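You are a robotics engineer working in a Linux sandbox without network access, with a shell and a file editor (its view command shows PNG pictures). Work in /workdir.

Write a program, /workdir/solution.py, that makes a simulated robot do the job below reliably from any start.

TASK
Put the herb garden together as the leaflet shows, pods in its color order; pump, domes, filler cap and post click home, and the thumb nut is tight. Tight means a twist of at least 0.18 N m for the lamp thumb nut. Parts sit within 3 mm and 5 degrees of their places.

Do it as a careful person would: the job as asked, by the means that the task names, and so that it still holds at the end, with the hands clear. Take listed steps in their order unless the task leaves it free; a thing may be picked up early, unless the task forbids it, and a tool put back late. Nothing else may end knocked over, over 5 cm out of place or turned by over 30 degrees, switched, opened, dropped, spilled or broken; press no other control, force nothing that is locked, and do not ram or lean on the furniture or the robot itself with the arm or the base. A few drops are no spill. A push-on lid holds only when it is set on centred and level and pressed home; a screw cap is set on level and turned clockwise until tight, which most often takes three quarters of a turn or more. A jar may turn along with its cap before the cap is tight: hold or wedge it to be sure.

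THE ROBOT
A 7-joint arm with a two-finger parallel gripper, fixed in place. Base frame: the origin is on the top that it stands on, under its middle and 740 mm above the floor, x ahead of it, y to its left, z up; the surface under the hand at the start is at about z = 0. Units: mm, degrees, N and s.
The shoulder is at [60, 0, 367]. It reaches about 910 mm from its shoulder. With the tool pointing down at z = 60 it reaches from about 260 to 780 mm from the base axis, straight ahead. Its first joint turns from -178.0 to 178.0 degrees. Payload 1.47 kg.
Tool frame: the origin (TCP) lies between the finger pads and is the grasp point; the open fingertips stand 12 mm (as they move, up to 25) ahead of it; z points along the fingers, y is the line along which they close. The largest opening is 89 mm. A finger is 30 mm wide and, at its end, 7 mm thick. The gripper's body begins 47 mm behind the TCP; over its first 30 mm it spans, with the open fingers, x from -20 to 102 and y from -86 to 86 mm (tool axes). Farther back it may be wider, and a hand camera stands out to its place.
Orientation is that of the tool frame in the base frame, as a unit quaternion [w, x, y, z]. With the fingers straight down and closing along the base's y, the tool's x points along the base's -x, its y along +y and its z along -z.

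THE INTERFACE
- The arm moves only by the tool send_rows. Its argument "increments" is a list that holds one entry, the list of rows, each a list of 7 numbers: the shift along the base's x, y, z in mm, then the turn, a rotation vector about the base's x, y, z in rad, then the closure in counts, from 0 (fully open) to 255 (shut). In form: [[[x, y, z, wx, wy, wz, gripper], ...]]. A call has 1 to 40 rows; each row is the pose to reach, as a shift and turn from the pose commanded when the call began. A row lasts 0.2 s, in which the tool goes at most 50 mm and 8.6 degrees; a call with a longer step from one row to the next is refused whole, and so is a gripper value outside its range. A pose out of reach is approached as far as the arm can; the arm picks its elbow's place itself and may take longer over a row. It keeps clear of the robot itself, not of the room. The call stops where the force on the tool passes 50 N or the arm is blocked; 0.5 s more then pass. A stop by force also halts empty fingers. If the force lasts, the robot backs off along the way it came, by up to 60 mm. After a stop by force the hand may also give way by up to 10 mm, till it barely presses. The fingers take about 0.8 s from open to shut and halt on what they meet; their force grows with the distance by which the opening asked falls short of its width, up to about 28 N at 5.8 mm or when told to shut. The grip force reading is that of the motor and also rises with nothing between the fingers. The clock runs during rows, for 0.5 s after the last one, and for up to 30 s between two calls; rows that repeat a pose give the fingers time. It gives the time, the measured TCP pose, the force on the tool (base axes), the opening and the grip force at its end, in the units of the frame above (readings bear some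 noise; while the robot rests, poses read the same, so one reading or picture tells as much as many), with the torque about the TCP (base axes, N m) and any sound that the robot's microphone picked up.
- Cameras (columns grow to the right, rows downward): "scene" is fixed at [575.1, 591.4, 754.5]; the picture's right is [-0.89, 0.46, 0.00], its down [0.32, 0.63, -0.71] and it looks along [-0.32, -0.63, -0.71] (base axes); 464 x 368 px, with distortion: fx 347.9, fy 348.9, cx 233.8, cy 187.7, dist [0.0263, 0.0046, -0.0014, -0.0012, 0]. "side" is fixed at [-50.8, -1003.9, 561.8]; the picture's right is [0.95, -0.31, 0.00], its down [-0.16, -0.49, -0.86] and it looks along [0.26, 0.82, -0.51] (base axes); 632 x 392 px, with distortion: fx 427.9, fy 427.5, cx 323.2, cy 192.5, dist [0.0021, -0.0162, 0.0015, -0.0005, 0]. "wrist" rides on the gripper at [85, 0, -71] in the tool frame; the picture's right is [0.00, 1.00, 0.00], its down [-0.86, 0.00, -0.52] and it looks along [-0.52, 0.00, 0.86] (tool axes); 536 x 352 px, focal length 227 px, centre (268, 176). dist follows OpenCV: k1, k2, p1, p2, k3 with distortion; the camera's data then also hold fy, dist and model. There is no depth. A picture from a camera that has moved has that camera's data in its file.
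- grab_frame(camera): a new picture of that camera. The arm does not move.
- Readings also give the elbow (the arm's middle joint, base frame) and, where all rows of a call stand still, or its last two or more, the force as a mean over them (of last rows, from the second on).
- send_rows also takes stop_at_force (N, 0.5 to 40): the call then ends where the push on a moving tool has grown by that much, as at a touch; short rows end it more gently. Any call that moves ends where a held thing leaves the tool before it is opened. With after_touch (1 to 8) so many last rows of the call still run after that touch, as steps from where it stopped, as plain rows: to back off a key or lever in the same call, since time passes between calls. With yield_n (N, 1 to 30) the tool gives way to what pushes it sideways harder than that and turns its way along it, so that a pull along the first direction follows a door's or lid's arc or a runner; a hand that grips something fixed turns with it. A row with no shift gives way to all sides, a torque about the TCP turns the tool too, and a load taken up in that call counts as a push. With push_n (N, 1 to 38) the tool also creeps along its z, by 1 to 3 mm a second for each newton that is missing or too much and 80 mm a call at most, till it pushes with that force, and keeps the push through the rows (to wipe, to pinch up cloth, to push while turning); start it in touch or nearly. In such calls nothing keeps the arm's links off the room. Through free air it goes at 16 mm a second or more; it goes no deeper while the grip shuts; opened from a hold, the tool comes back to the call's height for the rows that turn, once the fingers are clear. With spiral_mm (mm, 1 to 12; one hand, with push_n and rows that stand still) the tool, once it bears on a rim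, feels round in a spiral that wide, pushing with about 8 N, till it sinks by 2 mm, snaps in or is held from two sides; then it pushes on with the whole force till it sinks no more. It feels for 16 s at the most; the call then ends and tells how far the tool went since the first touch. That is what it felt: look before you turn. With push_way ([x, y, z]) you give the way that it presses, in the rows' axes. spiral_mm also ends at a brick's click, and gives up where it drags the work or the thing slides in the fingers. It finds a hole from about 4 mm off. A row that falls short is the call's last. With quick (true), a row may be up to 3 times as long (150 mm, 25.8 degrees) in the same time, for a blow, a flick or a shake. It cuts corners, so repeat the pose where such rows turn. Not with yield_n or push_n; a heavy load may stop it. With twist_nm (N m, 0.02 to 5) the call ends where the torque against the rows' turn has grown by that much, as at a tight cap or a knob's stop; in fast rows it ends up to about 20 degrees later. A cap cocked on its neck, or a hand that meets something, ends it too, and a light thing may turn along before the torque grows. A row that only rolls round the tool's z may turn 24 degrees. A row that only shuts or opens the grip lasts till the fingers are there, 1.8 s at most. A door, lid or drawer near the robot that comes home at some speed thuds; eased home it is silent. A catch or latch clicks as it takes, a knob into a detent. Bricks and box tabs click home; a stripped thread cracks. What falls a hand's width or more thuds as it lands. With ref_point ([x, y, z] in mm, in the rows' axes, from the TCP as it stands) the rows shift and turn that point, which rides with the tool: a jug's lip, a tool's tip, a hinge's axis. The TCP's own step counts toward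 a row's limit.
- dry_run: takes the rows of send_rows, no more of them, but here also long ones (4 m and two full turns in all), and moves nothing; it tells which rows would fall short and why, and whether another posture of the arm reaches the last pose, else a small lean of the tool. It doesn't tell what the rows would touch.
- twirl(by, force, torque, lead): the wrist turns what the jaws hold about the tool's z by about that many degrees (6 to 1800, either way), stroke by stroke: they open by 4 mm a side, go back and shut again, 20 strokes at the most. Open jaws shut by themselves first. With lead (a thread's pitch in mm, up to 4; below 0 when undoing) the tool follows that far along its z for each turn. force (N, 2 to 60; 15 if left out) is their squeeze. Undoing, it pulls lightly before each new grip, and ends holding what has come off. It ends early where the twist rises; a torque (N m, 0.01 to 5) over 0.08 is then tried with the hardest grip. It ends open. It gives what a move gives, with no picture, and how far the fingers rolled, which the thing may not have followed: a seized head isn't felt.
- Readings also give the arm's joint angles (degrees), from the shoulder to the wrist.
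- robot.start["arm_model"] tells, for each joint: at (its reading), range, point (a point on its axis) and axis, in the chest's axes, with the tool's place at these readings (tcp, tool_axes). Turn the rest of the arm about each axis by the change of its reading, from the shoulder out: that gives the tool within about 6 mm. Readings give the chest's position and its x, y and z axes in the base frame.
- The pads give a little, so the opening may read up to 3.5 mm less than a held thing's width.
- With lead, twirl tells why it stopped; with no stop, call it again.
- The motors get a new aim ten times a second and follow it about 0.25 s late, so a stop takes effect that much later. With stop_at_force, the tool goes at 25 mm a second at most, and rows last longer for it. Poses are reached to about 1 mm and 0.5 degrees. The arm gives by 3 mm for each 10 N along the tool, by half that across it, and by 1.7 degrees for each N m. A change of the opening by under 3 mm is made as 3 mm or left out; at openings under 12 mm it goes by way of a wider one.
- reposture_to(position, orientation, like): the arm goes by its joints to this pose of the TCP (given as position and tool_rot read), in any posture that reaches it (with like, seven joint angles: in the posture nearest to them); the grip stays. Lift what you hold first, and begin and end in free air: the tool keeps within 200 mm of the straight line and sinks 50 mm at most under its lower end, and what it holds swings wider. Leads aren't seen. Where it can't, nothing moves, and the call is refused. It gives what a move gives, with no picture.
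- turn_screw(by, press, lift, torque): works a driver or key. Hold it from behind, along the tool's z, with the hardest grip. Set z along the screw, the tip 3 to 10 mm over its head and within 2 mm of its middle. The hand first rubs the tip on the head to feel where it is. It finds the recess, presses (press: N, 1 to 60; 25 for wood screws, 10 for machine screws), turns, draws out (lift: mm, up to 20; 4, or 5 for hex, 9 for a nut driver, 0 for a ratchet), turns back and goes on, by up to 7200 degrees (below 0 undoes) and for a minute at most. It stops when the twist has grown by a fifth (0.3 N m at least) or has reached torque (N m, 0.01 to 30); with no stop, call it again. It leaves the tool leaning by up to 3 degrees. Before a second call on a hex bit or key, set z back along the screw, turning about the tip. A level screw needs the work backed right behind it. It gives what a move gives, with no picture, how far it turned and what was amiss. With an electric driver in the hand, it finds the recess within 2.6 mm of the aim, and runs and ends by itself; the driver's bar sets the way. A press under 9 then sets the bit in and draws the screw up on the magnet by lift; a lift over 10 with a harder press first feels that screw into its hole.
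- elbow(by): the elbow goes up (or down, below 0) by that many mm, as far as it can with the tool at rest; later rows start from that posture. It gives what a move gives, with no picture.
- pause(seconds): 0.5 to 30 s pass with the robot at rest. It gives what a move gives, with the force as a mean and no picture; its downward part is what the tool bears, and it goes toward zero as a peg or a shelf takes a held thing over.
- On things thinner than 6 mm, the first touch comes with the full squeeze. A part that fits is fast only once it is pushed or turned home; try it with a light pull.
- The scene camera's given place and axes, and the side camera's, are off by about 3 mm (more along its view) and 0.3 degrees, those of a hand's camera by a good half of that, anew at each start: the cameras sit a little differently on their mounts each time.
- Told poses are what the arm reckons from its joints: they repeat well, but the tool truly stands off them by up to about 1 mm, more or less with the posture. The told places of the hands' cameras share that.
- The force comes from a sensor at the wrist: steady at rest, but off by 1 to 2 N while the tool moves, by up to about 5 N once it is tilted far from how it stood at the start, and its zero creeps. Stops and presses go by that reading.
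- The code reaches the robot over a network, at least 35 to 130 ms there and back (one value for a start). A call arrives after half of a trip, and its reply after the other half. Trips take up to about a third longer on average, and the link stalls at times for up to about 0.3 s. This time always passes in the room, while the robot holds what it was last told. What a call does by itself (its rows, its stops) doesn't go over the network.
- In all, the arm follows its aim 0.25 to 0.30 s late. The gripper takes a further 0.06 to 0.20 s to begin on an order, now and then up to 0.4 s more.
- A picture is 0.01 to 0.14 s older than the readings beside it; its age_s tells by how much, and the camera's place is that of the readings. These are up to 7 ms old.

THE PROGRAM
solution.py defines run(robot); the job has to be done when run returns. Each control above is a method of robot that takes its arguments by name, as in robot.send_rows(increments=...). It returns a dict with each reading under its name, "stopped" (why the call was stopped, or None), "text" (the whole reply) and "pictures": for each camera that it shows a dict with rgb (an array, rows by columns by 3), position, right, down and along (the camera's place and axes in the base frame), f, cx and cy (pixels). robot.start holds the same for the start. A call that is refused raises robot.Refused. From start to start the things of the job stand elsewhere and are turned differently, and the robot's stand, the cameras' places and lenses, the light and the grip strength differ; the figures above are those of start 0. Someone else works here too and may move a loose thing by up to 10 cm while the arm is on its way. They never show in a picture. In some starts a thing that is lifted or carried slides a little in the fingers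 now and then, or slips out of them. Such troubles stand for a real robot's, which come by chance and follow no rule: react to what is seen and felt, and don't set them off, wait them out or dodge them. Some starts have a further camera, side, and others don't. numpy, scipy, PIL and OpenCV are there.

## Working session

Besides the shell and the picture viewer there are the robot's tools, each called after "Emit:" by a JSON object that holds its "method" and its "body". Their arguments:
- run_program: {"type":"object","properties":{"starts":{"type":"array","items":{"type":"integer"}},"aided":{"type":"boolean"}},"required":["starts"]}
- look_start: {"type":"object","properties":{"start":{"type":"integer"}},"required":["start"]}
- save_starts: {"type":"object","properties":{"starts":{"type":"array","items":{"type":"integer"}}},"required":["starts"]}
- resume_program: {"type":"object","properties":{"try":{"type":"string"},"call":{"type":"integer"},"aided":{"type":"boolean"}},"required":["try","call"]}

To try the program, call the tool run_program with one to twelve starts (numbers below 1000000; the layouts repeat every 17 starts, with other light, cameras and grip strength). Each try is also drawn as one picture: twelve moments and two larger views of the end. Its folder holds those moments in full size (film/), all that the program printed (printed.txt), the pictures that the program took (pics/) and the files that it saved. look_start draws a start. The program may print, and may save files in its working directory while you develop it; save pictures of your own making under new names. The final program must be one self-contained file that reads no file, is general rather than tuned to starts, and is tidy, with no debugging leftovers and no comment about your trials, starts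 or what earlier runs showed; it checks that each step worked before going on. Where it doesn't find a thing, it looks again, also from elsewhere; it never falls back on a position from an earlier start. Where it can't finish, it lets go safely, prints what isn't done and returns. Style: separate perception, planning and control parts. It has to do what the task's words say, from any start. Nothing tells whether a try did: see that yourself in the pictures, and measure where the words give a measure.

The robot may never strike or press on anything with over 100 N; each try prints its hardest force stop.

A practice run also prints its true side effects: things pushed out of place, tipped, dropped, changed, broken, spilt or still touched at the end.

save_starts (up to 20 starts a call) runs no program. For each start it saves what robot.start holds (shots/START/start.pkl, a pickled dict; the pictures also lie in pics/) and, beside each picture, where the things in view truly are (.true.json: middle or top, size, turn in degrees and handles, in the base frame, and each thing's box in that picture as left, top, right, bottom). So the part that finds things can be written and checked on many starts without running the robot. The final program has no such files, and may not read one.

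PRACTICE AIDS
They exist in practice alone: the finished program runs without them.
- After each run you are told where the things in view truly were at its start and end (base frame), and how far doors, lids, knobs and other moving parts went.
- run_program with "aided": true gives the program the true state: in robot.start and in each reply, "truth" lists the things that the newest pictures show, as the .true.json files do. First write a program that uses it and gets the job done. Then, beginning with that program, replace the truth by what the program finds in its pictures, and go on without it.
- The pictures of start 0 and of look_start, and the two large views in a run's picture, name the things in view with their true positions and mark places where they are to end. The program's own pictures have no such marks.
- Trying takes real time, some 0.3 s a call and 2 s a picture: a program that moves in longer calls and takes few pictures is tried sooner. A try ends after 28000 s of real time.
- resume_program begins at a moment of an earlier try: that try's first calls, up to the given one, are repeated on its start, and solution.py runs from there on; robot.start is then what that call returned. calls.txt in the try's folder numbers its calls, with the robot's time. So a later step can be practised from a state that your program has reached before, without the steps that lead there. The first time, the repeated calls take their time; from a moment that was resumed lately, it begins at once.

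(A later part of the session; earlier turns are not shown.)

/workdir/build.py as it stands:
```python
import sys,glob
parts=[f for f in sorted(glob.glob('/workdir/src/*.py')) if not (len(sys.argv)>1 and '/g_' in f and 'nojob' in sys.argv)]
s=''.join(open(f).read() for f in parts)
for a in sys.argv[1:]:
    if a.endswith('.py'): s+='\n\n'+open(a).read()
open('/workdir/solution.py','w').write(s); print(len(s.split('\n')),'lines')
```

Emit:
{"method": "run_program", "body": {"starts": [230,204,30,41,54]}}

```text
start 230: the program ran to its end; ended at 586 s after 224 calls; force stops 0; side effects: none; picture: runs/049_start230/film.png
truly, at the start (base frame, mm): herb garden tank middle [48.0, -289.0, 44.0], turned 4.0 degrees; planting deck middle [302.0, -2.0, 18.0], turned -5.0 degrees; grow basket middle [5.0, -504.0, 29.0], turned -121.0 degrees; basil seed pod middle [170.0, -444.0, 32.0], turned -77.0 degrees; grow basket middle [126.0, -785.0, 29.0], turned 33.0 degrees; chive seed pod middle [396.0, -613.0, 32.0], turned 77.0 degrees; grow basket middle [318.0, -284.0, 29.0], turned -124.0 degrees; dill seed pod middle [276.0, -379.0, 32.0], turned 143.0 degrees; grow basket middle [148.0, -510.0, 29.0], turned -84.0 degrees; thyme seed pod middle [459.0, -621.0, 32.0], turned -5.0 degrees; water gauge middle [428.0, -517.0, 57.0], turned -96.0 degrees; grow lamp middle [442.0, -269.0, 12.0], turned -92.0 degrees; water pump middle [18.0, -620.0, 20.0], turned -67.0 degrees; grow dome middle [471.0, 167.0, 19.0], turned 56.0 degrees; grow dome middle [311.0, -179.0, 19.0], turned -29.0 degrees; grow dome middle [385.0, 121.0, 19.0], turned 93.0 degrees
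truly, at the end (base frame, mm): herb garden tank middle [47.0, -288.0, 44.0], turned 4.0 degrees; planting deck middle [302.0, -2.0, 18.0], turned -5.0 degrees; grow basket middle [5.0, -504.0, 29.0], turned -121.0 degrees; basil seed pod middle [170.0, -444.0, 32.0], turned -77.0 degrees; grow basket middle [126.0, -785.0, 29.0], turned 33.0 degrees; chive seed pod middle [396.0, -613.0, 32.0], turned 77.0 degrees; grow basket middle [318.0, -284.0, 29.0], turned -124.0 degrees; dill seed pod middle [276.0, -379.0, 32.0], turned 143.0 degrees; grow basket middle [148.0, -510.0, 29.0], turned -84.0 degrees; thyme seed pod middle [459.0, -621.0, 32.0], turned -5.0 degrees; water gauge middle [428.0, -516.0, 57.0], turned -96.0 degrees; grow lamp middle [45.0, -257.0, 232.0], turned 3.0 degrees; water pump middle [18.0, -620.0, 20.0], turned -67.0 degrees; grow dome middle [471.0, 167.0, 19.0], turned 56.0 degrees; grow dome middle [311.0, -179.0, 19.0], turned -29.0 degrees; grow dome middle [385.0, 121.0, 19.0], turned 93.0 degrees
The herb garden is put together.

start 204: the program ran to its end; ended at 572 s after 241 calls; force stops 0; side effects: none; picture: runs/049_start204/film.png
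truly, at the start (base frame, mm): herb garden tank middle [250.0, -92.0, 44.0], turned -84.0 degrees; planting deck middle [315.0, 165.0, 18.0], turned 0.0 degrees; grow basket middle [-5.0, -373.0, 29.0], turned -31.0 degrees; basil seed pod middle [396.0, -467.0, 32.0], turned 131.0 degrees; grow basket middle [165.0, -299.0, 29.0], turned -177.0 degrees; chive seed pod middle [558.0, -347.0, 32.0], turned -111.0 degrees; grow basket middle [130.0, -492.0, 29.0], turned -76.0 degrees; dill seed pod middle [62.0, -473.0, 32.0], turned 69.0 degrees; grow basket middle [222.0, -417.0, 29.0], turned 53.0 degrees; thyme seed pod middle [137.0, -604.0, 32.0], turned 112.0 degrees; water gauge middle [397.0, -383.0, 57.0], turned -94.0 degrees; grow lamp middle [438.0, -95.0, 12.0], turned -95.0 degrees; water pump middle [101.0, -229.0, 20.0], turned -152.0 degrees; grow dome middle [203.0, 290.0, 19.0], turned -69.0 degrees; grow dome middle [314.0, 334.0, 19.0], turned -168.0 degrees; grow dome middle [435.0, 313.0, 19.0], turned 102.0 degrees
truly, at the end (base frame, mm): herb garden tank middle [250.0, -91.0, 44.0], turned -84.0 degrees; planting deck middle [315.0, 165.0, 18.0], turned 0.0 degrees; grow basket middle [-5.0, -373.0, 29.0], turned -31.0 degrees; basil seed pod middle [396.0, -467.0, 32.0], turned 131.0 degrees; grow basket middle [165.0, -299.0, 29.0], turned -177.0 degrees; chive seed pod middle [558.0, -347.0, 32.0], turned -111.0 degrees; grow basket middle [130.0, -492.0, 29.0], turned -76.0 degrees; dill seed pod middle [62.0, -473.0, 32.0], turned 69.0 degrees; grow basket middle [222.0, -417.0, 29.0], turned 53.0 degrees; thyme seed pod middle [137.0, -604.0, 32.0], turned 112.0 degrees; water gauge middle [397.0, -383.0, 57.0], turned -94.0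 degrees; grow lamp middle [282.0, -88.0, 232.0], turned -85.0 degrees; water pump middle [101.0, -229.0, 20.0], turned -152.0 degrees; grow dome middle [203.0, 290.0, 19.0], turned -69.0 degrees; grow dome middle [314.0, 334.0, 19.0], turned -168.0 degrees; grow dome middle [435.0, 313.0, 19.0], turned 102.0 degrees
The herb garden is put together.

start 30: the program ran to its end; ended at 390 s after 153 calls; force stops 0; side effects: none; picture: runs/049_start30/film.png
truly, at the start (base frame, mm): herb garden tank middle [135.0, -247.0, 44.0], turned -170.0 degrees; planting deck middle [327.0, 87.0, 18.0], turned -1.0 degrees; grow basket middle [195.0, -501.0, 29.0], turned 179.0 degrees; basil seed pod middle [43.0, -398.0, 32.0], turned -16.0 degrees; grow basket middle [561.0, -459.0, 29.0], turned 172.0 degrees; chive seed pod middle [280.0, -711.0, 32.0], turned -174.0 degrees; grow basket middle [163.0, -588.0, 29.0], turned -120.0 degrees; dill seed pod middle [490.0, -538.0, 32.0], turned -12.0 degrees; grow basket middle [248.0, -651.0, 29.0], turned -84.0 degrees; thyme seed pod middle [53.0, -702.0, 32.0], turned -180.0 degrees; water gauge middle [413.0, -509.0, 57.0], turned -83.0 degrees; grow lamp middle [399.0, -239.0, 12.0], turned -92.0 degrees; water pump middle [177.0, -413.0, 20.0], turned 65.0 degrees; grow dome middle [391.0, -57.0, 19.0], turned -103.0 degrees; grow dome middle [236.0, 287.0, 19.0], turned 34.0 degrees; grow dome middle [340.0, 228.0, 19.0], turned 159.0 degrees
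truly, at the end (base frame, mm): herb garden tank middle [136.0, -248.0, 44.0], turned -169.0 degrees; planting deck middle [327.0, 87.0, 18.0], turned -1.0 degrees; grow basket middle [195.0, -501.0, 29.0], turned 179.0 degrees; basil seed pod middle [43.0, -398.0, 32.0], turned -16.0 degrees; grow basket middle [561.0, -459.0, 29.0], turned 172.0 degrees; chive seed pod middle [280.0, -711.0, 32.0], turned -174.0 degrees; grow basket middle [163.0, -588.0, 29.0], turned -120.0 degrees; dill seed pod middle [490.0, -538.0, 32.0], turned -12.0 degrees; grow basket middle [248.0, -651.0, 29.0], turned -84.0 degrees; thyme seed pod middle [53.0, -702.0, 32.0], turned -180.0 degrees; water gauge middle [413.0, -509.0, 57.0], turned -83.0 degrees; grow lamp middle [142.0, -279.0, 232.0], turned -170.0 degrees; water pump middle [177.0, -413.0, 20.0], turned 65.0 degrees; grow dome middle [391.0, -57.0, 19.0], turned -103.0 degrees; grow dome middle [236.0, 287.0, 19.0], turned 34.0 degrees; grow dome middle [340.0, 228.0, 19.0], turned 159.0 degrees
The herb garden is put together.

start 41: the program ran to its end; ended at 463 s after 217 calls; force stops 0; side effects: none; picture: runs/049_start41/film.png
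truly, at the start (base frame, mm): herb garden tank middle [287.0, -93.0, 44.0], turned -88.0 degrees; planting deck middle [240.0, 169.0, 18.0], turned -3.0 degrees; grow basket middle [247.0, -313.0, 29.0], turned -91.0 degrees; basil seed pod middle [144.0, -401.0, 32.0], turned 59.0 degrees; grow basket middle [208.0, -634.0, 29.0], turned 100.0 degrees; chive seed pod middle [481.0, -461.0, 32.0], turned -76.0 degrees; grow basket middle [117.0, -187.0, 29.0], turned -46.0 degrees; dill seed pod middle [381.0, -624.0, 32.0], turned 76.0 degrees; grow basket middle [412.0, -517.0, 29.0], turned -113.0 degrees; thyme seed pod middle [127.0, -282.0, 32.0], turned -117.0 degrees; water gauge middle [423.0, -380.0, 57.0], turned -79.0 degrees; grow lamp middle [446.0, -121.0, 12.0], turned -92.0 degrees; water pump middle [50.0, -409.0, 20.0], turned -119.0 degrees; grow dome middle [158.0, 322.0, 19.0], turned 104.0 degrees; grow dome middle [237.0, 354.0, 19.0], turned 74.0 degrees; grow dome middle [514.0, 243.0, 19.0], turned -127.0 degrees
truly, at the end (base frame, mm): herb garden tank middle [288.0, -93.0, 44.0], turned -87.0 degrees; planting deck middle [240.0, 169.0, 18.0], turned -3.0 degrees; grow basket middle [247.0, -313.0, 29.0], turned -91.0 degrees; basil seed pod middle [144.0, -401.0, 32.0], turned 59.0 degrees; grow basket middle [208.0, -634.0, 29.0], turned 100.0 degrees; chive seed pod middle [481.0, -461.0, 32.0], turned -76.0 degrees; grow basket middle [117.0, -187.0, 29.0], turned -46.0 degrees; dill seed pod middle [381.0, -624.0, 32.0], turned 76.0 degrees; grow basket middle [412.0, -517.0, 29.0], turned -113.0 degrees; thyme seed pod middle [127.0, -282.0, 32.0], turned -117.0 degrees; water gauge middle [423.0, -380.0, 57.0], turned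 -79.0 degrees; grow lamp middle [319.0, -91.0, 232.0], turned -88.0 degrees; water pump middle [50.0, -409.0, 20.0], turned -119.0 degrees; grow dome middle [158.0, 322.0, 19.0], turned 104.0 degrees; grow dome middle [237.0, 354.0, 19.0], turned 74.0 degrees; grow dome middle [514.0, 243.0, 19.0], turned -127.0 degrees
The herb garden is put together.

start 54: the program ran to its end; ended at 437 s after 174 calls; force stops 0; side effects: none; picture: runs/049_start54/film.png
truly, at the start (base frame, mm): herb garden tank middle [332.0, 56.0, 44.0], turned -37.0 degrees; planting deck middle [188.0, 275.0, 18.0], turned 45.0 degrees; grow basket middle [581.0, -232.0, 29.0], turned 34.0 degrees; basil seed pod middle [698.0, -325.0, 32.0], turned -178.0 degrees; grow basket middle [696.0, 4.0, 29.0], turned 169.0 degrees; chive seed pod middle [402.0, -298.0, 32.0], turned 78.0 degrees; grow basket middle [261.0, -330.0, 29.0], turned 53.0 degrees; dill seed pod middle [467.0, -267.0, 32.0], turned 151.0 degrees; grow basket middle [753.0, -158.0, 29.0], turned 14.0 degrees; thyme seed pod middle [801.0, -13.0, 32.0], turned 168.0 degrees; water gauge middle [644.0, -64.0, 57.0], turned -42.0 degrees; grow lamp middle [464.0, 167.0, 12.0], turned -45.0 degrees; water pump middle [552.0, -450.0, 20.0], turned -135.0 degrees; grow dome middle [115.0, 505.0, 19.0], turned 85.0 degrees; grow dome middle [65.0, 378.0, 19.0], turned 180.0 degrees; grow dome middle [342.0, 517.0, 19.0], turned 130.0 degrees
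truly, at the end (base frame, mm): herb garden tank middle [332.0, 56.0, 44.0], turned -36.0 degrees; planting deck middle [188.0, 275.0, 18.0], turned 45.0 degrees; grow basket middle [581.0, -232.0, 29.0], turned 34.0 degrees; basil seed pod middle [698.0, -325.0, 32.0], turned -178.0 degrees; grow basket middle [696.0, 4.0, 29.0], turned 169.0 degrees; chive seed pod middle [402.0, -298.0, 32.0], turned 78.0 degrees; grow basket middle [261.0, -330.0, 29.0], turned 53.0 degrees; dill seed pod middle [467.0, -267.0, 32.0], turned 151.0 degrees; grow basket middle [753.0, -158.0, 29.0], turned 14.0 degrees; thyme seed pod middle [801.0, -13.0, 32.0], turned 168.0 degrees; water gauge middle [644.0, -64.0, 57.0], turned -42.0 degrees; grow lamp middle [351.0, 82.0, 232.0], turned -37.0 degrees; water pump middle [552.0, -450.0, 20.0], turned -135.0 degrees; grow dome middle [115.0, 505.0, 19.0], turned 85.0 degrees; grow dome middle [65.0, 378.0, 19.0], turned 180.0 degrees; grow dome middle [342.0, 517.0, 19.0], turned 130.0 degrees
The herb garden is put together.
```

```bash
cd /workdir && for s in 230 204 30 41 54; do echo == $s; f=runs/049_start$s/log.txt; echo "feels $(grep -c feel $f)"; awk '/plan lamp/{p=1} p' $f | grep -E "FAULT|PRINT|garden|twirl|top|push|feel False|bear" | cut -c1-150 | head -60; done
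```

```text
== 230
feels 37
[ 158  235]   garden pic 22 True s0.82 n69 tank [-0.4 -0.1] -0.1 base [-0.4 -0.1]
[ 160  238] FAULT lamp [-2.9 -0.9  0. ]
[ 169  249]   feel False off [-0.2  0.1 27.8] z272.3 F[-0.  0. -2.] w31.8 : the force on the
[ 175  256]   feel False off [-0.3  0.  27.7] z272.2 F[ 0.  0. -1.] w31.8 : the force on the
[ 180  264]   feel False off [ 0.6 -0.3 25.6] z270.1 F[-0.  0. -1.] w31.8 : the force on the
[ 185  269]   feel False off [-0.7 -0.1 38.7] z283.2 F[ 0.  0. -2.] w31.8 : the force on the
[ 190  276]   feel False off [ 0.2  0.  27.9] z272.4 F[-0.  0. -2.] w31.8 : the force on the
[ 196  283]   feel False off [ 0.   0.2 27.6] z272.1 F[-0. -0. -1.] w31.8 : the force on the
[ 200  289]   feel False off [ 0.2 -0.2 38.6] z283.1 F[-0.  0. -0.] w31.8 : the force on the
[ 206  296]   feel False off [-0.3  0.5 24.5] z269.0 F[-0.  0. -2.] w31.8 : the force on the
[ 210  301]   feel False off [ 0.6 -0.8 39. ] z283.5 F[ 0.  0. -1.] w31.8 : the force on the
[ 213  306]   feel False off [-0.3 -0.1 38.9] z283.4 F[-0.  0. -1.] w31.8 : the force on the
[ 219  314]   feel False off [ 0.4 -0.  25.5] z270.0 F[-0.  0. -1.] w31.8 : the force on the
[ 223  319]   feel False off [-0.5 -0.1 38.8] z283.3 F[ 0.  0. -1.] w31.8 : the force on the
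[ 229  326]   feel False off [-0.   0.2 27.8] z272.3 F[ 0. -0. -1.] w31.8 : the force on the
[ 233  331]   feel False off [ 0.8  0.1 38.3] z282.8 F[ 0. -0. -1.] w31.8 : the force on the
[ 237  336]   feel False off [-0.5 -0.4 38.8] z283.3 F[ 0.  0. -2.] w31.8 : the force on the
[ 246  348]   feel False off [-0.2 -0.1  4.2] z248.7 F[ 0.  0. -1.] w31.8 : the force on the
[ 249  351]   garden pic 23 True s0.58 n88 tank [-0.5  0.1] 0.3 base [-0.5  0.1]
[ 268  371]   garden pic 27 True s0.68 n138 tank [0.1 0.1] 0.1 base [0.1 0.2]
[ 270  373] FAULT thumb nut [ 3. -0.  0.]
[ 278  382]   feel False off [ 0.   0.  14.3] z283.6 F[0. 0. 0.] w30.1 : the force on the
[ 282  387]   feel False off [ 0.3  0.1 14.1] z283.4 F[-0.  0.  1.] w30.1 : the force on the
[ 286  392]   feel False off [-0.5 -0.5 14.2] z283.5 F[0. 0. 1.] w30.1 : the force on the
[ 290  398]   feel False off [-0.  -0.1 13.2] z282.5 F[0. 0. 0.] w30.1 : the force on the
[ 294  403]   feel False off [ 0.3 -0.2 14. ] z283.3 F[0. 0. 1.] w30.1 : the force on the
[ 298  408]   feel False off [-0.1 -0.3 14.1] z283.4 F[0. 0. 1.] w30.1 : the force on the
[ 302  413]   feel False off [ 0.1  0.7 14.1] z283.4 F[0. 0. 1.] w30.1 : the force on the
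[ 306  418]   feel False off [-0.3 -0.4 14.1] z283.4 F[0. 0. 1.] w30.1 : the force on the
[ 311  424]   feel False off [ 0.3 -0.8 10.9] z280.2 F[ 1. -0.  0.] w30.1 : the force on the
[ 313  428]   push 4 {} moved [0.  0.3 0. ] z280.2 F[ 1. -2.  4.] w30.1 
[ 362  481]   twirl z277.4 F[0. 0. 0.] w44.8  [-120.  -56.   24.  164.   20.   70.  152.] 720.0 [-0.02, 0.08, 0.0]
[ 422  547]   twirl z274.9 F[ 0. -0.  0.] w44.8  [-142.  -68.   42.  162.   38.   81.  176.] 580.0 [0.03, 0.03, 0.0]
[ 436  559]   feel False off [-0.7 -0.   8.2] z292.8 F[ 0. -0.  1.] w0.0 : the force on the
[ 438  560]   top 3.2 False
[ 517  643]   twirl z272.5 F[ 0. -0.  0.] w44.4  [-148.  -74.   46.  162.   44.   86.  175.] 691.0 [0.04, 0.01, 0.0]
[ 532  655]   feel False off [-0.  -0.4  5.9] z290.5 F[ 0. -0.  1.] w0.0 : the force on the
[ 533  656]   top 0.9 False
[ 570  693]   twirl z273.1 F[-0. -0.  0.] w44.4  wrist rose to the [-125.  -57.   28.  165.   25.   71.   82.] 172.0 [0.03, -0.01, 0.0]
[ 583  704]   feel False off [-0.4 -0.2  5.2] z289.8 F[0. 0. 1.] w0.0 : the force on the
[ 584  705]   top 0.2 True
[ 586  707] PRINT The herb garden is put together.
== 204
feels 43
[ 177  263]   garden pic 22 True s0.79 n69 tank [ 0.6 -0.1] 0.1 base [ 0.6 -0.1]
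[ 179  265] FAULT lamp [-3.   0.5  0. ]
[ 189  279]   feel False off [ 0.6 -0.6 27. ] z272.2 F[0. 0. 0.] w32.0 : the force on the
[ 195  288]   feel False off [ 0.3 -0.1 27.3] z272.5 F[ 1.  0. -2.] w32.0 : the force on the
[ 200  295]   feel False off [-0.1  0.1 27.3] z272.5 F[ 0.  0. -1.] w32.0 : the force on the
[ 204  300]   feel False off [-0.4 -0.2 38.1] z283.3 F[0. 0. 0.] w32.0 : the force on the
[ 209  307]   feel False off [ 0.6 -0.1 25.9] z271.1 F[ 3.  2. -0.] w32.0 : the force on the
[ 213  312]   feel False off [-0.5  0.2 38.3] z283.5 F[ 0.  0. -2.] w32.0 : the force on the
[ 217  317]   feel False off [-0.  -0.8 38.1] z283.3 F[-0.  1.  2.] w32.0 : the force on the
[ 224  328]   feel False off [0.9 0.1 4. ] z249.2 F[ 1.  0. -2.] w32.0 : the force on the
[ 228  331]   garden pic 23 True s0.75 n92 tank [-0.2  0.2] 0.3 base [-0.2  0.2]
[ 248  351]   garden pic 27 True s0.66 n306 tank [-0.6 -0. ] -0.2 base [-1.   0.3]
[ 250  353] FAULT thumb nut [-1.5  2.6  0. ]
[ 258  362]   feel False off [ 1.1 -0.  14.4] z283.5 F[0. 0. 1.] w30.1 : the force on the
[ 262  367]   feel False off [-0.2 -0.5 14.3] z283.4 F[0. 0. 1.] w30.1 : the force on the
[ 266  372]   feel False off [-0.2  0.2 14.2] z283.3 F[0. 0. 1.] w30.1 : the force on the
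[ 270  377]   feel False off [ 0.1 -0.1 14.3] z283.4 F[1. 0. 0.] w30.1 : the force on the
[ 275  384]   feel False off [-0.4 -0.  14.2] z283.3 F[0. 0. 1.] w30.1 : the force on the
[ 280  391]   feel False off [ 0.9 -0.1 14.3] z283.4 F[-0.  0.  1.] w30.1 : the force on the
[ 284  396]   feel False off [-0.1  0.1 14.4] z283.5 F[0. 0. 1.] w30.1 : the force on the
[ 288  401]   feel False off [-0.2  0.  14.3] z283.4 F[-0.  0.  1.] w30.1 : the force on the
[ 293  406]   feel False off [ 0.5 -0.1 14.2] z283.3 F[-0.  0.  1.] w30.1 : the force on the
[ 296  411]   feel False off [-0.2  0.3 14.1] z283.2 F[1. 0. 0.] w30.1 : the force on the
[ 300  416]   feel False off [ 0.3 -0.5 14.2] z283.3 F[0. 0. 1.] w30.1 : the force on the
[ 304  420]   feel False off [ 0.6  0.9 14.4] z283.5 F[0. 0. 1.] w30.1 : the force on the
[ 308  425]   feel False off [ 0.1 -0.3 14.4] z283.5 F[0. 0. 1.] w30.1 : the force on the
[ 312  430]   feel False off [ 0.   0.  14.3] z283.4 F[0. 0. 1.] w30.1 : the force on the
[ 316  435]   feel False off [-0.  -0.1 14.5] z283.6 F[0. 0. 0.] w30.1 : the force on the
[ 320  440]   feel False off [ 0.2 -0.2 14.2] z283.3 F[0. 0. 0.] w30.1 : the force on the
[ 325  445]   feel False off [-0.1  0.3 14.1] z283.2 F[0. 0. 1.] w30.1 : the force on the
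[ 329  450]   feel False off [-0.   0.2 11.2] z280.3 F[-0. -0.  1.] w30.1 : the force on the
[ 331  454]   push 4 {} moved [-0.1 -0.2  0. ] z280.3 F[-1.  0.  3.] w30.1 
[ 386  510]   twirl z277.7 F[0. 0. 0.] w44.8  [  2. -41. -20. 158. -14.  62.  17.] 720.0 [-0.03, 0.0, -0.01]
[ 444  570]   twirl z276.1 F[0. 0. 0.] w44.8  [  5. -41. -23. 158. -15.  62.  17.] 720.0 [-0.03, 0.05, -0.01]
[ 503  632]   twirl z273.6 F[0. 0. 0.] w44.8  [ 33. -56. -47. 156. -38.  73. -10.] 673.0 [-0.04, 0.04, -0.01]
[ 517  643]   feel False off [0.7 0.1 5.1] z289.7 F[-0.  0.  1.] w0.0 : the force on the
[ 518  644]   top 0.1 False
[ 556  680]   twirl z271.5 F[0. 0. 0.] w44.5  wrist rose to the [ 26. -50. -41. 158. -32.  68.  -3.] 48.0 [-0.02, 0.05, 0.0]
[ 569  691]   feel False off [ 0.4 -0.2  4.9] z289.5 F[0. 0. 1.] w0.0 : the force on the
[ 570  692]   top -0.1 True
[ 572  694] PRINT The herb garden is put together.
== 30
feels 16
[ 136  218]   garden pic 22 True s0.78 n358 tank [ 0.  -0.6] -0.1 base [-0.  -0.6]
[ 139  221] FAULT lamp [0.3 3.  0. ]
[ 149  237]   feel False off [ 0.2 -0.8  3.8] z249.1 F[ 1. -4. -2.] w32.1 : the force on the
[ 152  240]   garden pic 23 True s0.69 n138 tank [0.1 1. ] 0.2 base [0.1 1. ]
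[ 175  263]   garden pic 27 True s0.71 n300 tank [0.3 0. ] 0.0 base [0.6 0.6]
[ 177  265] FAULT thumb nut [2.1 2.1 0. ]
[ 183  274]   feel False off [-0.4 -0.5 13.4] z282.9 F[-0.  0.  1.] w29.7 : the force on the
[ 187  279]   feel False off [ 0.1 -0.1 13.4] z282.9 F[0. 0. 0.] w29.7 : the force on the
[ 190  284]   feel False off [-0.  -0.  13.3] z282.8 F[ 0. -0.  0.] w29.7 : the force on the
[ 194  289]   feel False off [ 0.1  0.  13.2] z282.7 F[-0. -0.  0.] w29.7 : the force on the
[ 198  294]   feel False off [ 0.3 -0.3 13.3] z282.8 F[-0.  1.  1.] w29.7 : the force on the
[ 202  299]   feel False off [-0.  -0.1 13.4] z282.9 F[-0.  0.  0.] w29.7 : the force on the
[ 206  305]   feel False off [-0.5 -0.9 10.1] z279.6 F[-2. -2.  0.] w29.7 : the force on the
[ 208  309]   push 4 {} moved [ 0.1 -0.1  0. ] z279.6 F[-2. -0.  4.] w29.7 
[ 258  366]   twirl z277.0 F[0. 0. 0.] w44.4  [-88. -26.  14. 150.   6.  56.  30.] 720.0 [-0.03, 0.0, 0.01]
[ 310  424]   twirl z275.1 F[ 0.  0. -0.] w44.4  [-90. -26.  16. 150.   8.  56.  30.] 720.0 [-0.01, 0.0, 0.02]
[ 361  488]   twirl z273.2 F[0. 0. 0.] w44.4  [-90. -26.  16. 150.   6.  55.  32.] 720.0 [0.0, 0.02, 0.01]
[ 373  503]   twirl z273.1 F[0. 0. 0.] w44.4  wrist rose to the [-90. -26.  16. 150.   7.  55.  38.] 1.0 [-0.02, 0.05, 0.01]
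[ 387  515]   feel False off [ 0.  -0.3  4.6] z289.2 F[0. 0. 0.] w0.0 : the force on the
[ 388  517]   top -0.4 True
[ 390  518] PRINT The herb garden is put together.
== 41
feels 26
[ 158  246]   garden pic 23 True s0.66 n121 tank [0.6 0.4] 0.1 base [1.  0.4]
[ 160  249] FAULT lamp [-2.4  1.8  0. ]
[ 167  258]   feel False off [-0.4  0.3 27.1] z272.4 F[ 0. -1. -2.] w31.8 : the force on the
[ 173  267]   feel False off [ 0.9 -0.5  4.2] z249.5 F[ 3. -0. -2.] w31.8 : the force on the
[ 176  270]   garden pic 24 True s0.73 n90 tank [-0.5  0.3] 0.1 base [-0.5  0.3]
[ 196  291]   garden pic 28 True s0.52 n308 tank [ 0. -0.] 0.0 base [-1.1  0.3]
[ 198  293] FAULT thumb nut [ 1.4 -2.7  0. ]
[ 203  300]   feel False off [ 0.2 -0.1 14. ] z283.1 F[-0. -0.  0.] w29.0 : the force on the
[ 206  305]   feel False off [ 0.4  0.  13.9] z283.0 F[-0. -0.  0.] w29.0 : the force on the
[ 210  310]   feel False off [ 0.  -0.2 13.9] z283.0 F[-0. -0.  0.] w29.0 : the force on the
[ 214  315]   feel False off [ 0.4  0.1 13.9] z283.0 F[-0. -0.  0.] w29.0 : the force on the
[ 217  320]   feel False off [ 0.1  0.  13.9] z283.0 F[-0.  0.  0.] w29.0 : the force on the
[ 221  325]   feel False off [-0.  -0.1 13.2] z282.3 F[-1. -0.  1.] w29.0 : the force on the
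[ 225  329]   feel False off [ 0.1 -0.4 13.8] z282.9 F[-0. -0.  0.] w29.0 : the force on the
[ 228  334]   feel False off [ 0.2  0.1 13.8] z282.9 F[-0. -0.  0.] w29.0 : the force on the
[ 233  341]   feel False off [ 1.1  0.3 10.8] z279.9 F[ 3.  1. -0.] w29.0 : the force on the
[ 236  344]   push 4 {} moved [0.  0.1 0. ] z279.9 F[ 2. -0.  4.] w29.0 
[ 279  393]   twirl z276.1 F[-0. -0.  0.] w44.4  [-45. -33.  26. 153.  17.  58. 176.] 720.0 [0.04, -0.03, 0.02]
[ 292  404]   feel False off [ 0.8  0.1 10.2] z294.8 F[-0. -0.  1.] w0.0 : the force on the
[ 294  405]   top 5.2 False
[ 346  458]   twirl z274.2 F[-0. -0.  0.] w44.4  [-47. -33.  28. 153.  18.  58.  86.] 720.0 [0.05, -0.01, 0.02]
[ 358  468]   feel False off [0.5 0.2 7.7] z292.3 F[-0. -0.  1.] w0.0 : the force on the
[ 360  470]   top 2.7 False
[ 412  529]   twirl z271.5 F[ 0. -0.  0.] w44.4  [-58. -36.  38. 152.  25.  61. 124.] 720.0 [0.01, 0.0, 0.02]
[ 424  539]   feel False off [ 0.7 -0.9  5.4] z290.0 F[-0. -0.  1.] w0.0 : the force on the
[ 425  540]   top 0.4 False
[ 447  562]   twirl z272.1 F[-0. -0.  0.] w44.4  wrist rose to the [-13. -29.  -4. 154.  -2.  55. -30.] 1.0 [0.01, -0.01, 0.02]
[ 460  572]   feel False off [ 0.6 -0.3  5.1] z289.7 F[-1.  0.  1.] w0.0 : the force on the
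[ 461  574]   top 0.1 True
[ 463  575] PRINT The herb garden is put together.
== 54
feels 18
[ 172  247]   garden pic 23 True s0.84 n60 tank [0.8 0.1] 0.1 base [0.8 0.1]
[ 174  250] FAULT lamp [-3.  -0.5  0. ]
[ 182  262]   feel False off [ 0.8  0.6 24.8] z274.8 F[ 2.  0. -0.] w31.9 : the force on the
[ 188  272]   feel False off [-0.4 -0.1 27.8] z277.8 F[ 2.  2. -1.] w31.9 : the force on the
[ 194  283]   feel False off [0.8 0.  4.2] z254.2 F[ 1. -0. -2.] w31.9 : the force on the
[ 198  286]   garden pic 24 True s0.73 n88 tank [-0.8  0.1] 0.5 base [-0.8  0.1]
[ 221  311]   garden pic 28 True s0.64 n188 tank [-0.1  0.7] -0.3 base [-0.5  0.7]
[ 223  313] FAULT thumb nut [ 1.6 -2.6  0. ]
[ 230  321]   feel False off [ 0.4 -0.4 14.4] z283.5 F[-0. -0.  0.] w29.6 : the force on the
[ 234  326]   feel False off [ 0.2  0.4 14.4] z283.5 F[ 0. -0.  1.] w29.6 : the force on the
[ 238  331]   feel False off [ 0.  -0.3 14.4] z283.5 F[-0. -1.  1.] w29.6 : the force on the
[ 241  335]   feel False off [-0.2 -0.2 14.3] z283.4 F[-0. -0.  1.] w29.6 : the force on the
[ 245  340]   feel False off [ 0.8  0.2 14.2] z283.3 F[-0. -0.  1.] w29.6 : the force on the
[ 250  346]   feel False off [ 0.1 -0.1 11.1] z280.2 F[-0. -1.  1.] w29.6 : the force on the
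[ 252  349]   push 4 {} moved [0.2 0.1 0. ] z280.2 F[-2. -1.  5.] w29.6 
[ 302  405]   twirl z278.1 F[ 0. -1.  0.] w44.4  [  0. -25.  19. 148.   8.  56.  96.] 720.0 [0.1, -0.01, 0.01]
[ 354  464]   twirl z274.8 F[-0. -0.  0.] w44.4  [ -3. -25.  22. 148.  10.  56.  94.] 720.0 [0.07, -0.02, 0.02]
[ 407  527]   twirl z271.1 F[ 0. -1.  1.] w44.4  [ -4. -25.  23. 149.  10.  56.  95.] 720.0 [0.08, 0.01, 0.01]
[ 419  542]   twirl z270.9 F[ 0. -0.  0.] w44.4  wrist rose to the [ -6. -25.  25. 149.  11.  56. 101.] 1.0 [0.06, 0.0, 0.0]
[ 434  555]   feel False off [0.7 0.6 4.9] z289.5 F[ 0. -0.  1.] w0.0 : the force on the
[ 435  556]   top -0.1 True
[ 437  558] PRINT The herb garden is put together.
```

```bash
cd /workdir && rm -rf backup/src_050 && cp -r src backup/src_050 && python3 build.py x_debug.py && cat ver.py | head -50; cat ends.py
```

```text
3034 lines
# each line: start | tank x y yaw | deck x y z yaw | baskets x y z *4 | pods x y z *4 (basil chive dill thyme) | gauge | lamp x y z yaw | pump x y z yaw | domes x y z *3
import sys,numpy as np
for l in sys.stdin.read().strip().split('\n'):
    n,t,d,b,p,g,la,pu,do=[np.array(s.split(),float) for s in l.split('|')]
    a=np.radians(t[2]); R=np.array([[np.cos(a),-np.sin(a)],[np.sin(a),np.cos(a)]]); loc=lambda q:np.r_[(q[:2]-t[:2])@R+(0,16),q[2]]
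    X=(-108,-36,36,108); e={}
    e['deck']=np.linalg.norm(loc(d)-(0,0,97)); e['gauge']=np.linalg.norm(loc(g)-(-108,-35,81)); e['lamp']=np.linalg.norm(loc(la)-(0,47.5,232)); e['pump']=np.linalg.norm(loc(pu)-(0,-5,31))
    e['basket']=max(min(np.linalg.norm(loc(q)-(x,22,79)) for q in b.reshape(-1,3)) for x in X)
    e['pod']=max(np.linalg.norm(loc(q)-(x,22,86)) for q,x in zip(p.reshape(-1,3),X))
    e['dome']=max(min(np.linalg.norm(loc(q)-(x,22,114)) for x in X) for q in do.reshape(-1,3))
    w=lambda v,p=360:abs((v+p/2)%p-p/2)
    print(int(n[0]),' '.join('%s %.1f'%kv for kv in e.items()),'deg',w(d[3]-t[2]),w(la[3]-t[2]),w(pu[3]-t[2],180))
import sys,glob,cv2,numpy as np
ims=[]
for d in sorted(glob.glob(f'/workdir/runs/{sys.argv[1]}_start*')):
    im=cv2.imread(sorted(glob.glob(d+'/film/*.png'))[-1]); h,w=im.shape[:2]
    im=cv2.resize(im,(400,int(400*h/w)),interpolation=cv2.INTER_AREA); im=np.pad(im,((0,max(0,330-im.shape[0])),(0,0),(0,0)))[:330]
    cv2.putText(im,d[-3:],(4,18),0,0.6,(0,255,255)); ims.append(im)
while len(ims)%4: ims.append(0*ims[0])
cv2.imwrite('/workdir/v/s.png',np.vstack([np.hstack(ims[i:i+4]) for i in range(0,len(ims),4)]))
```

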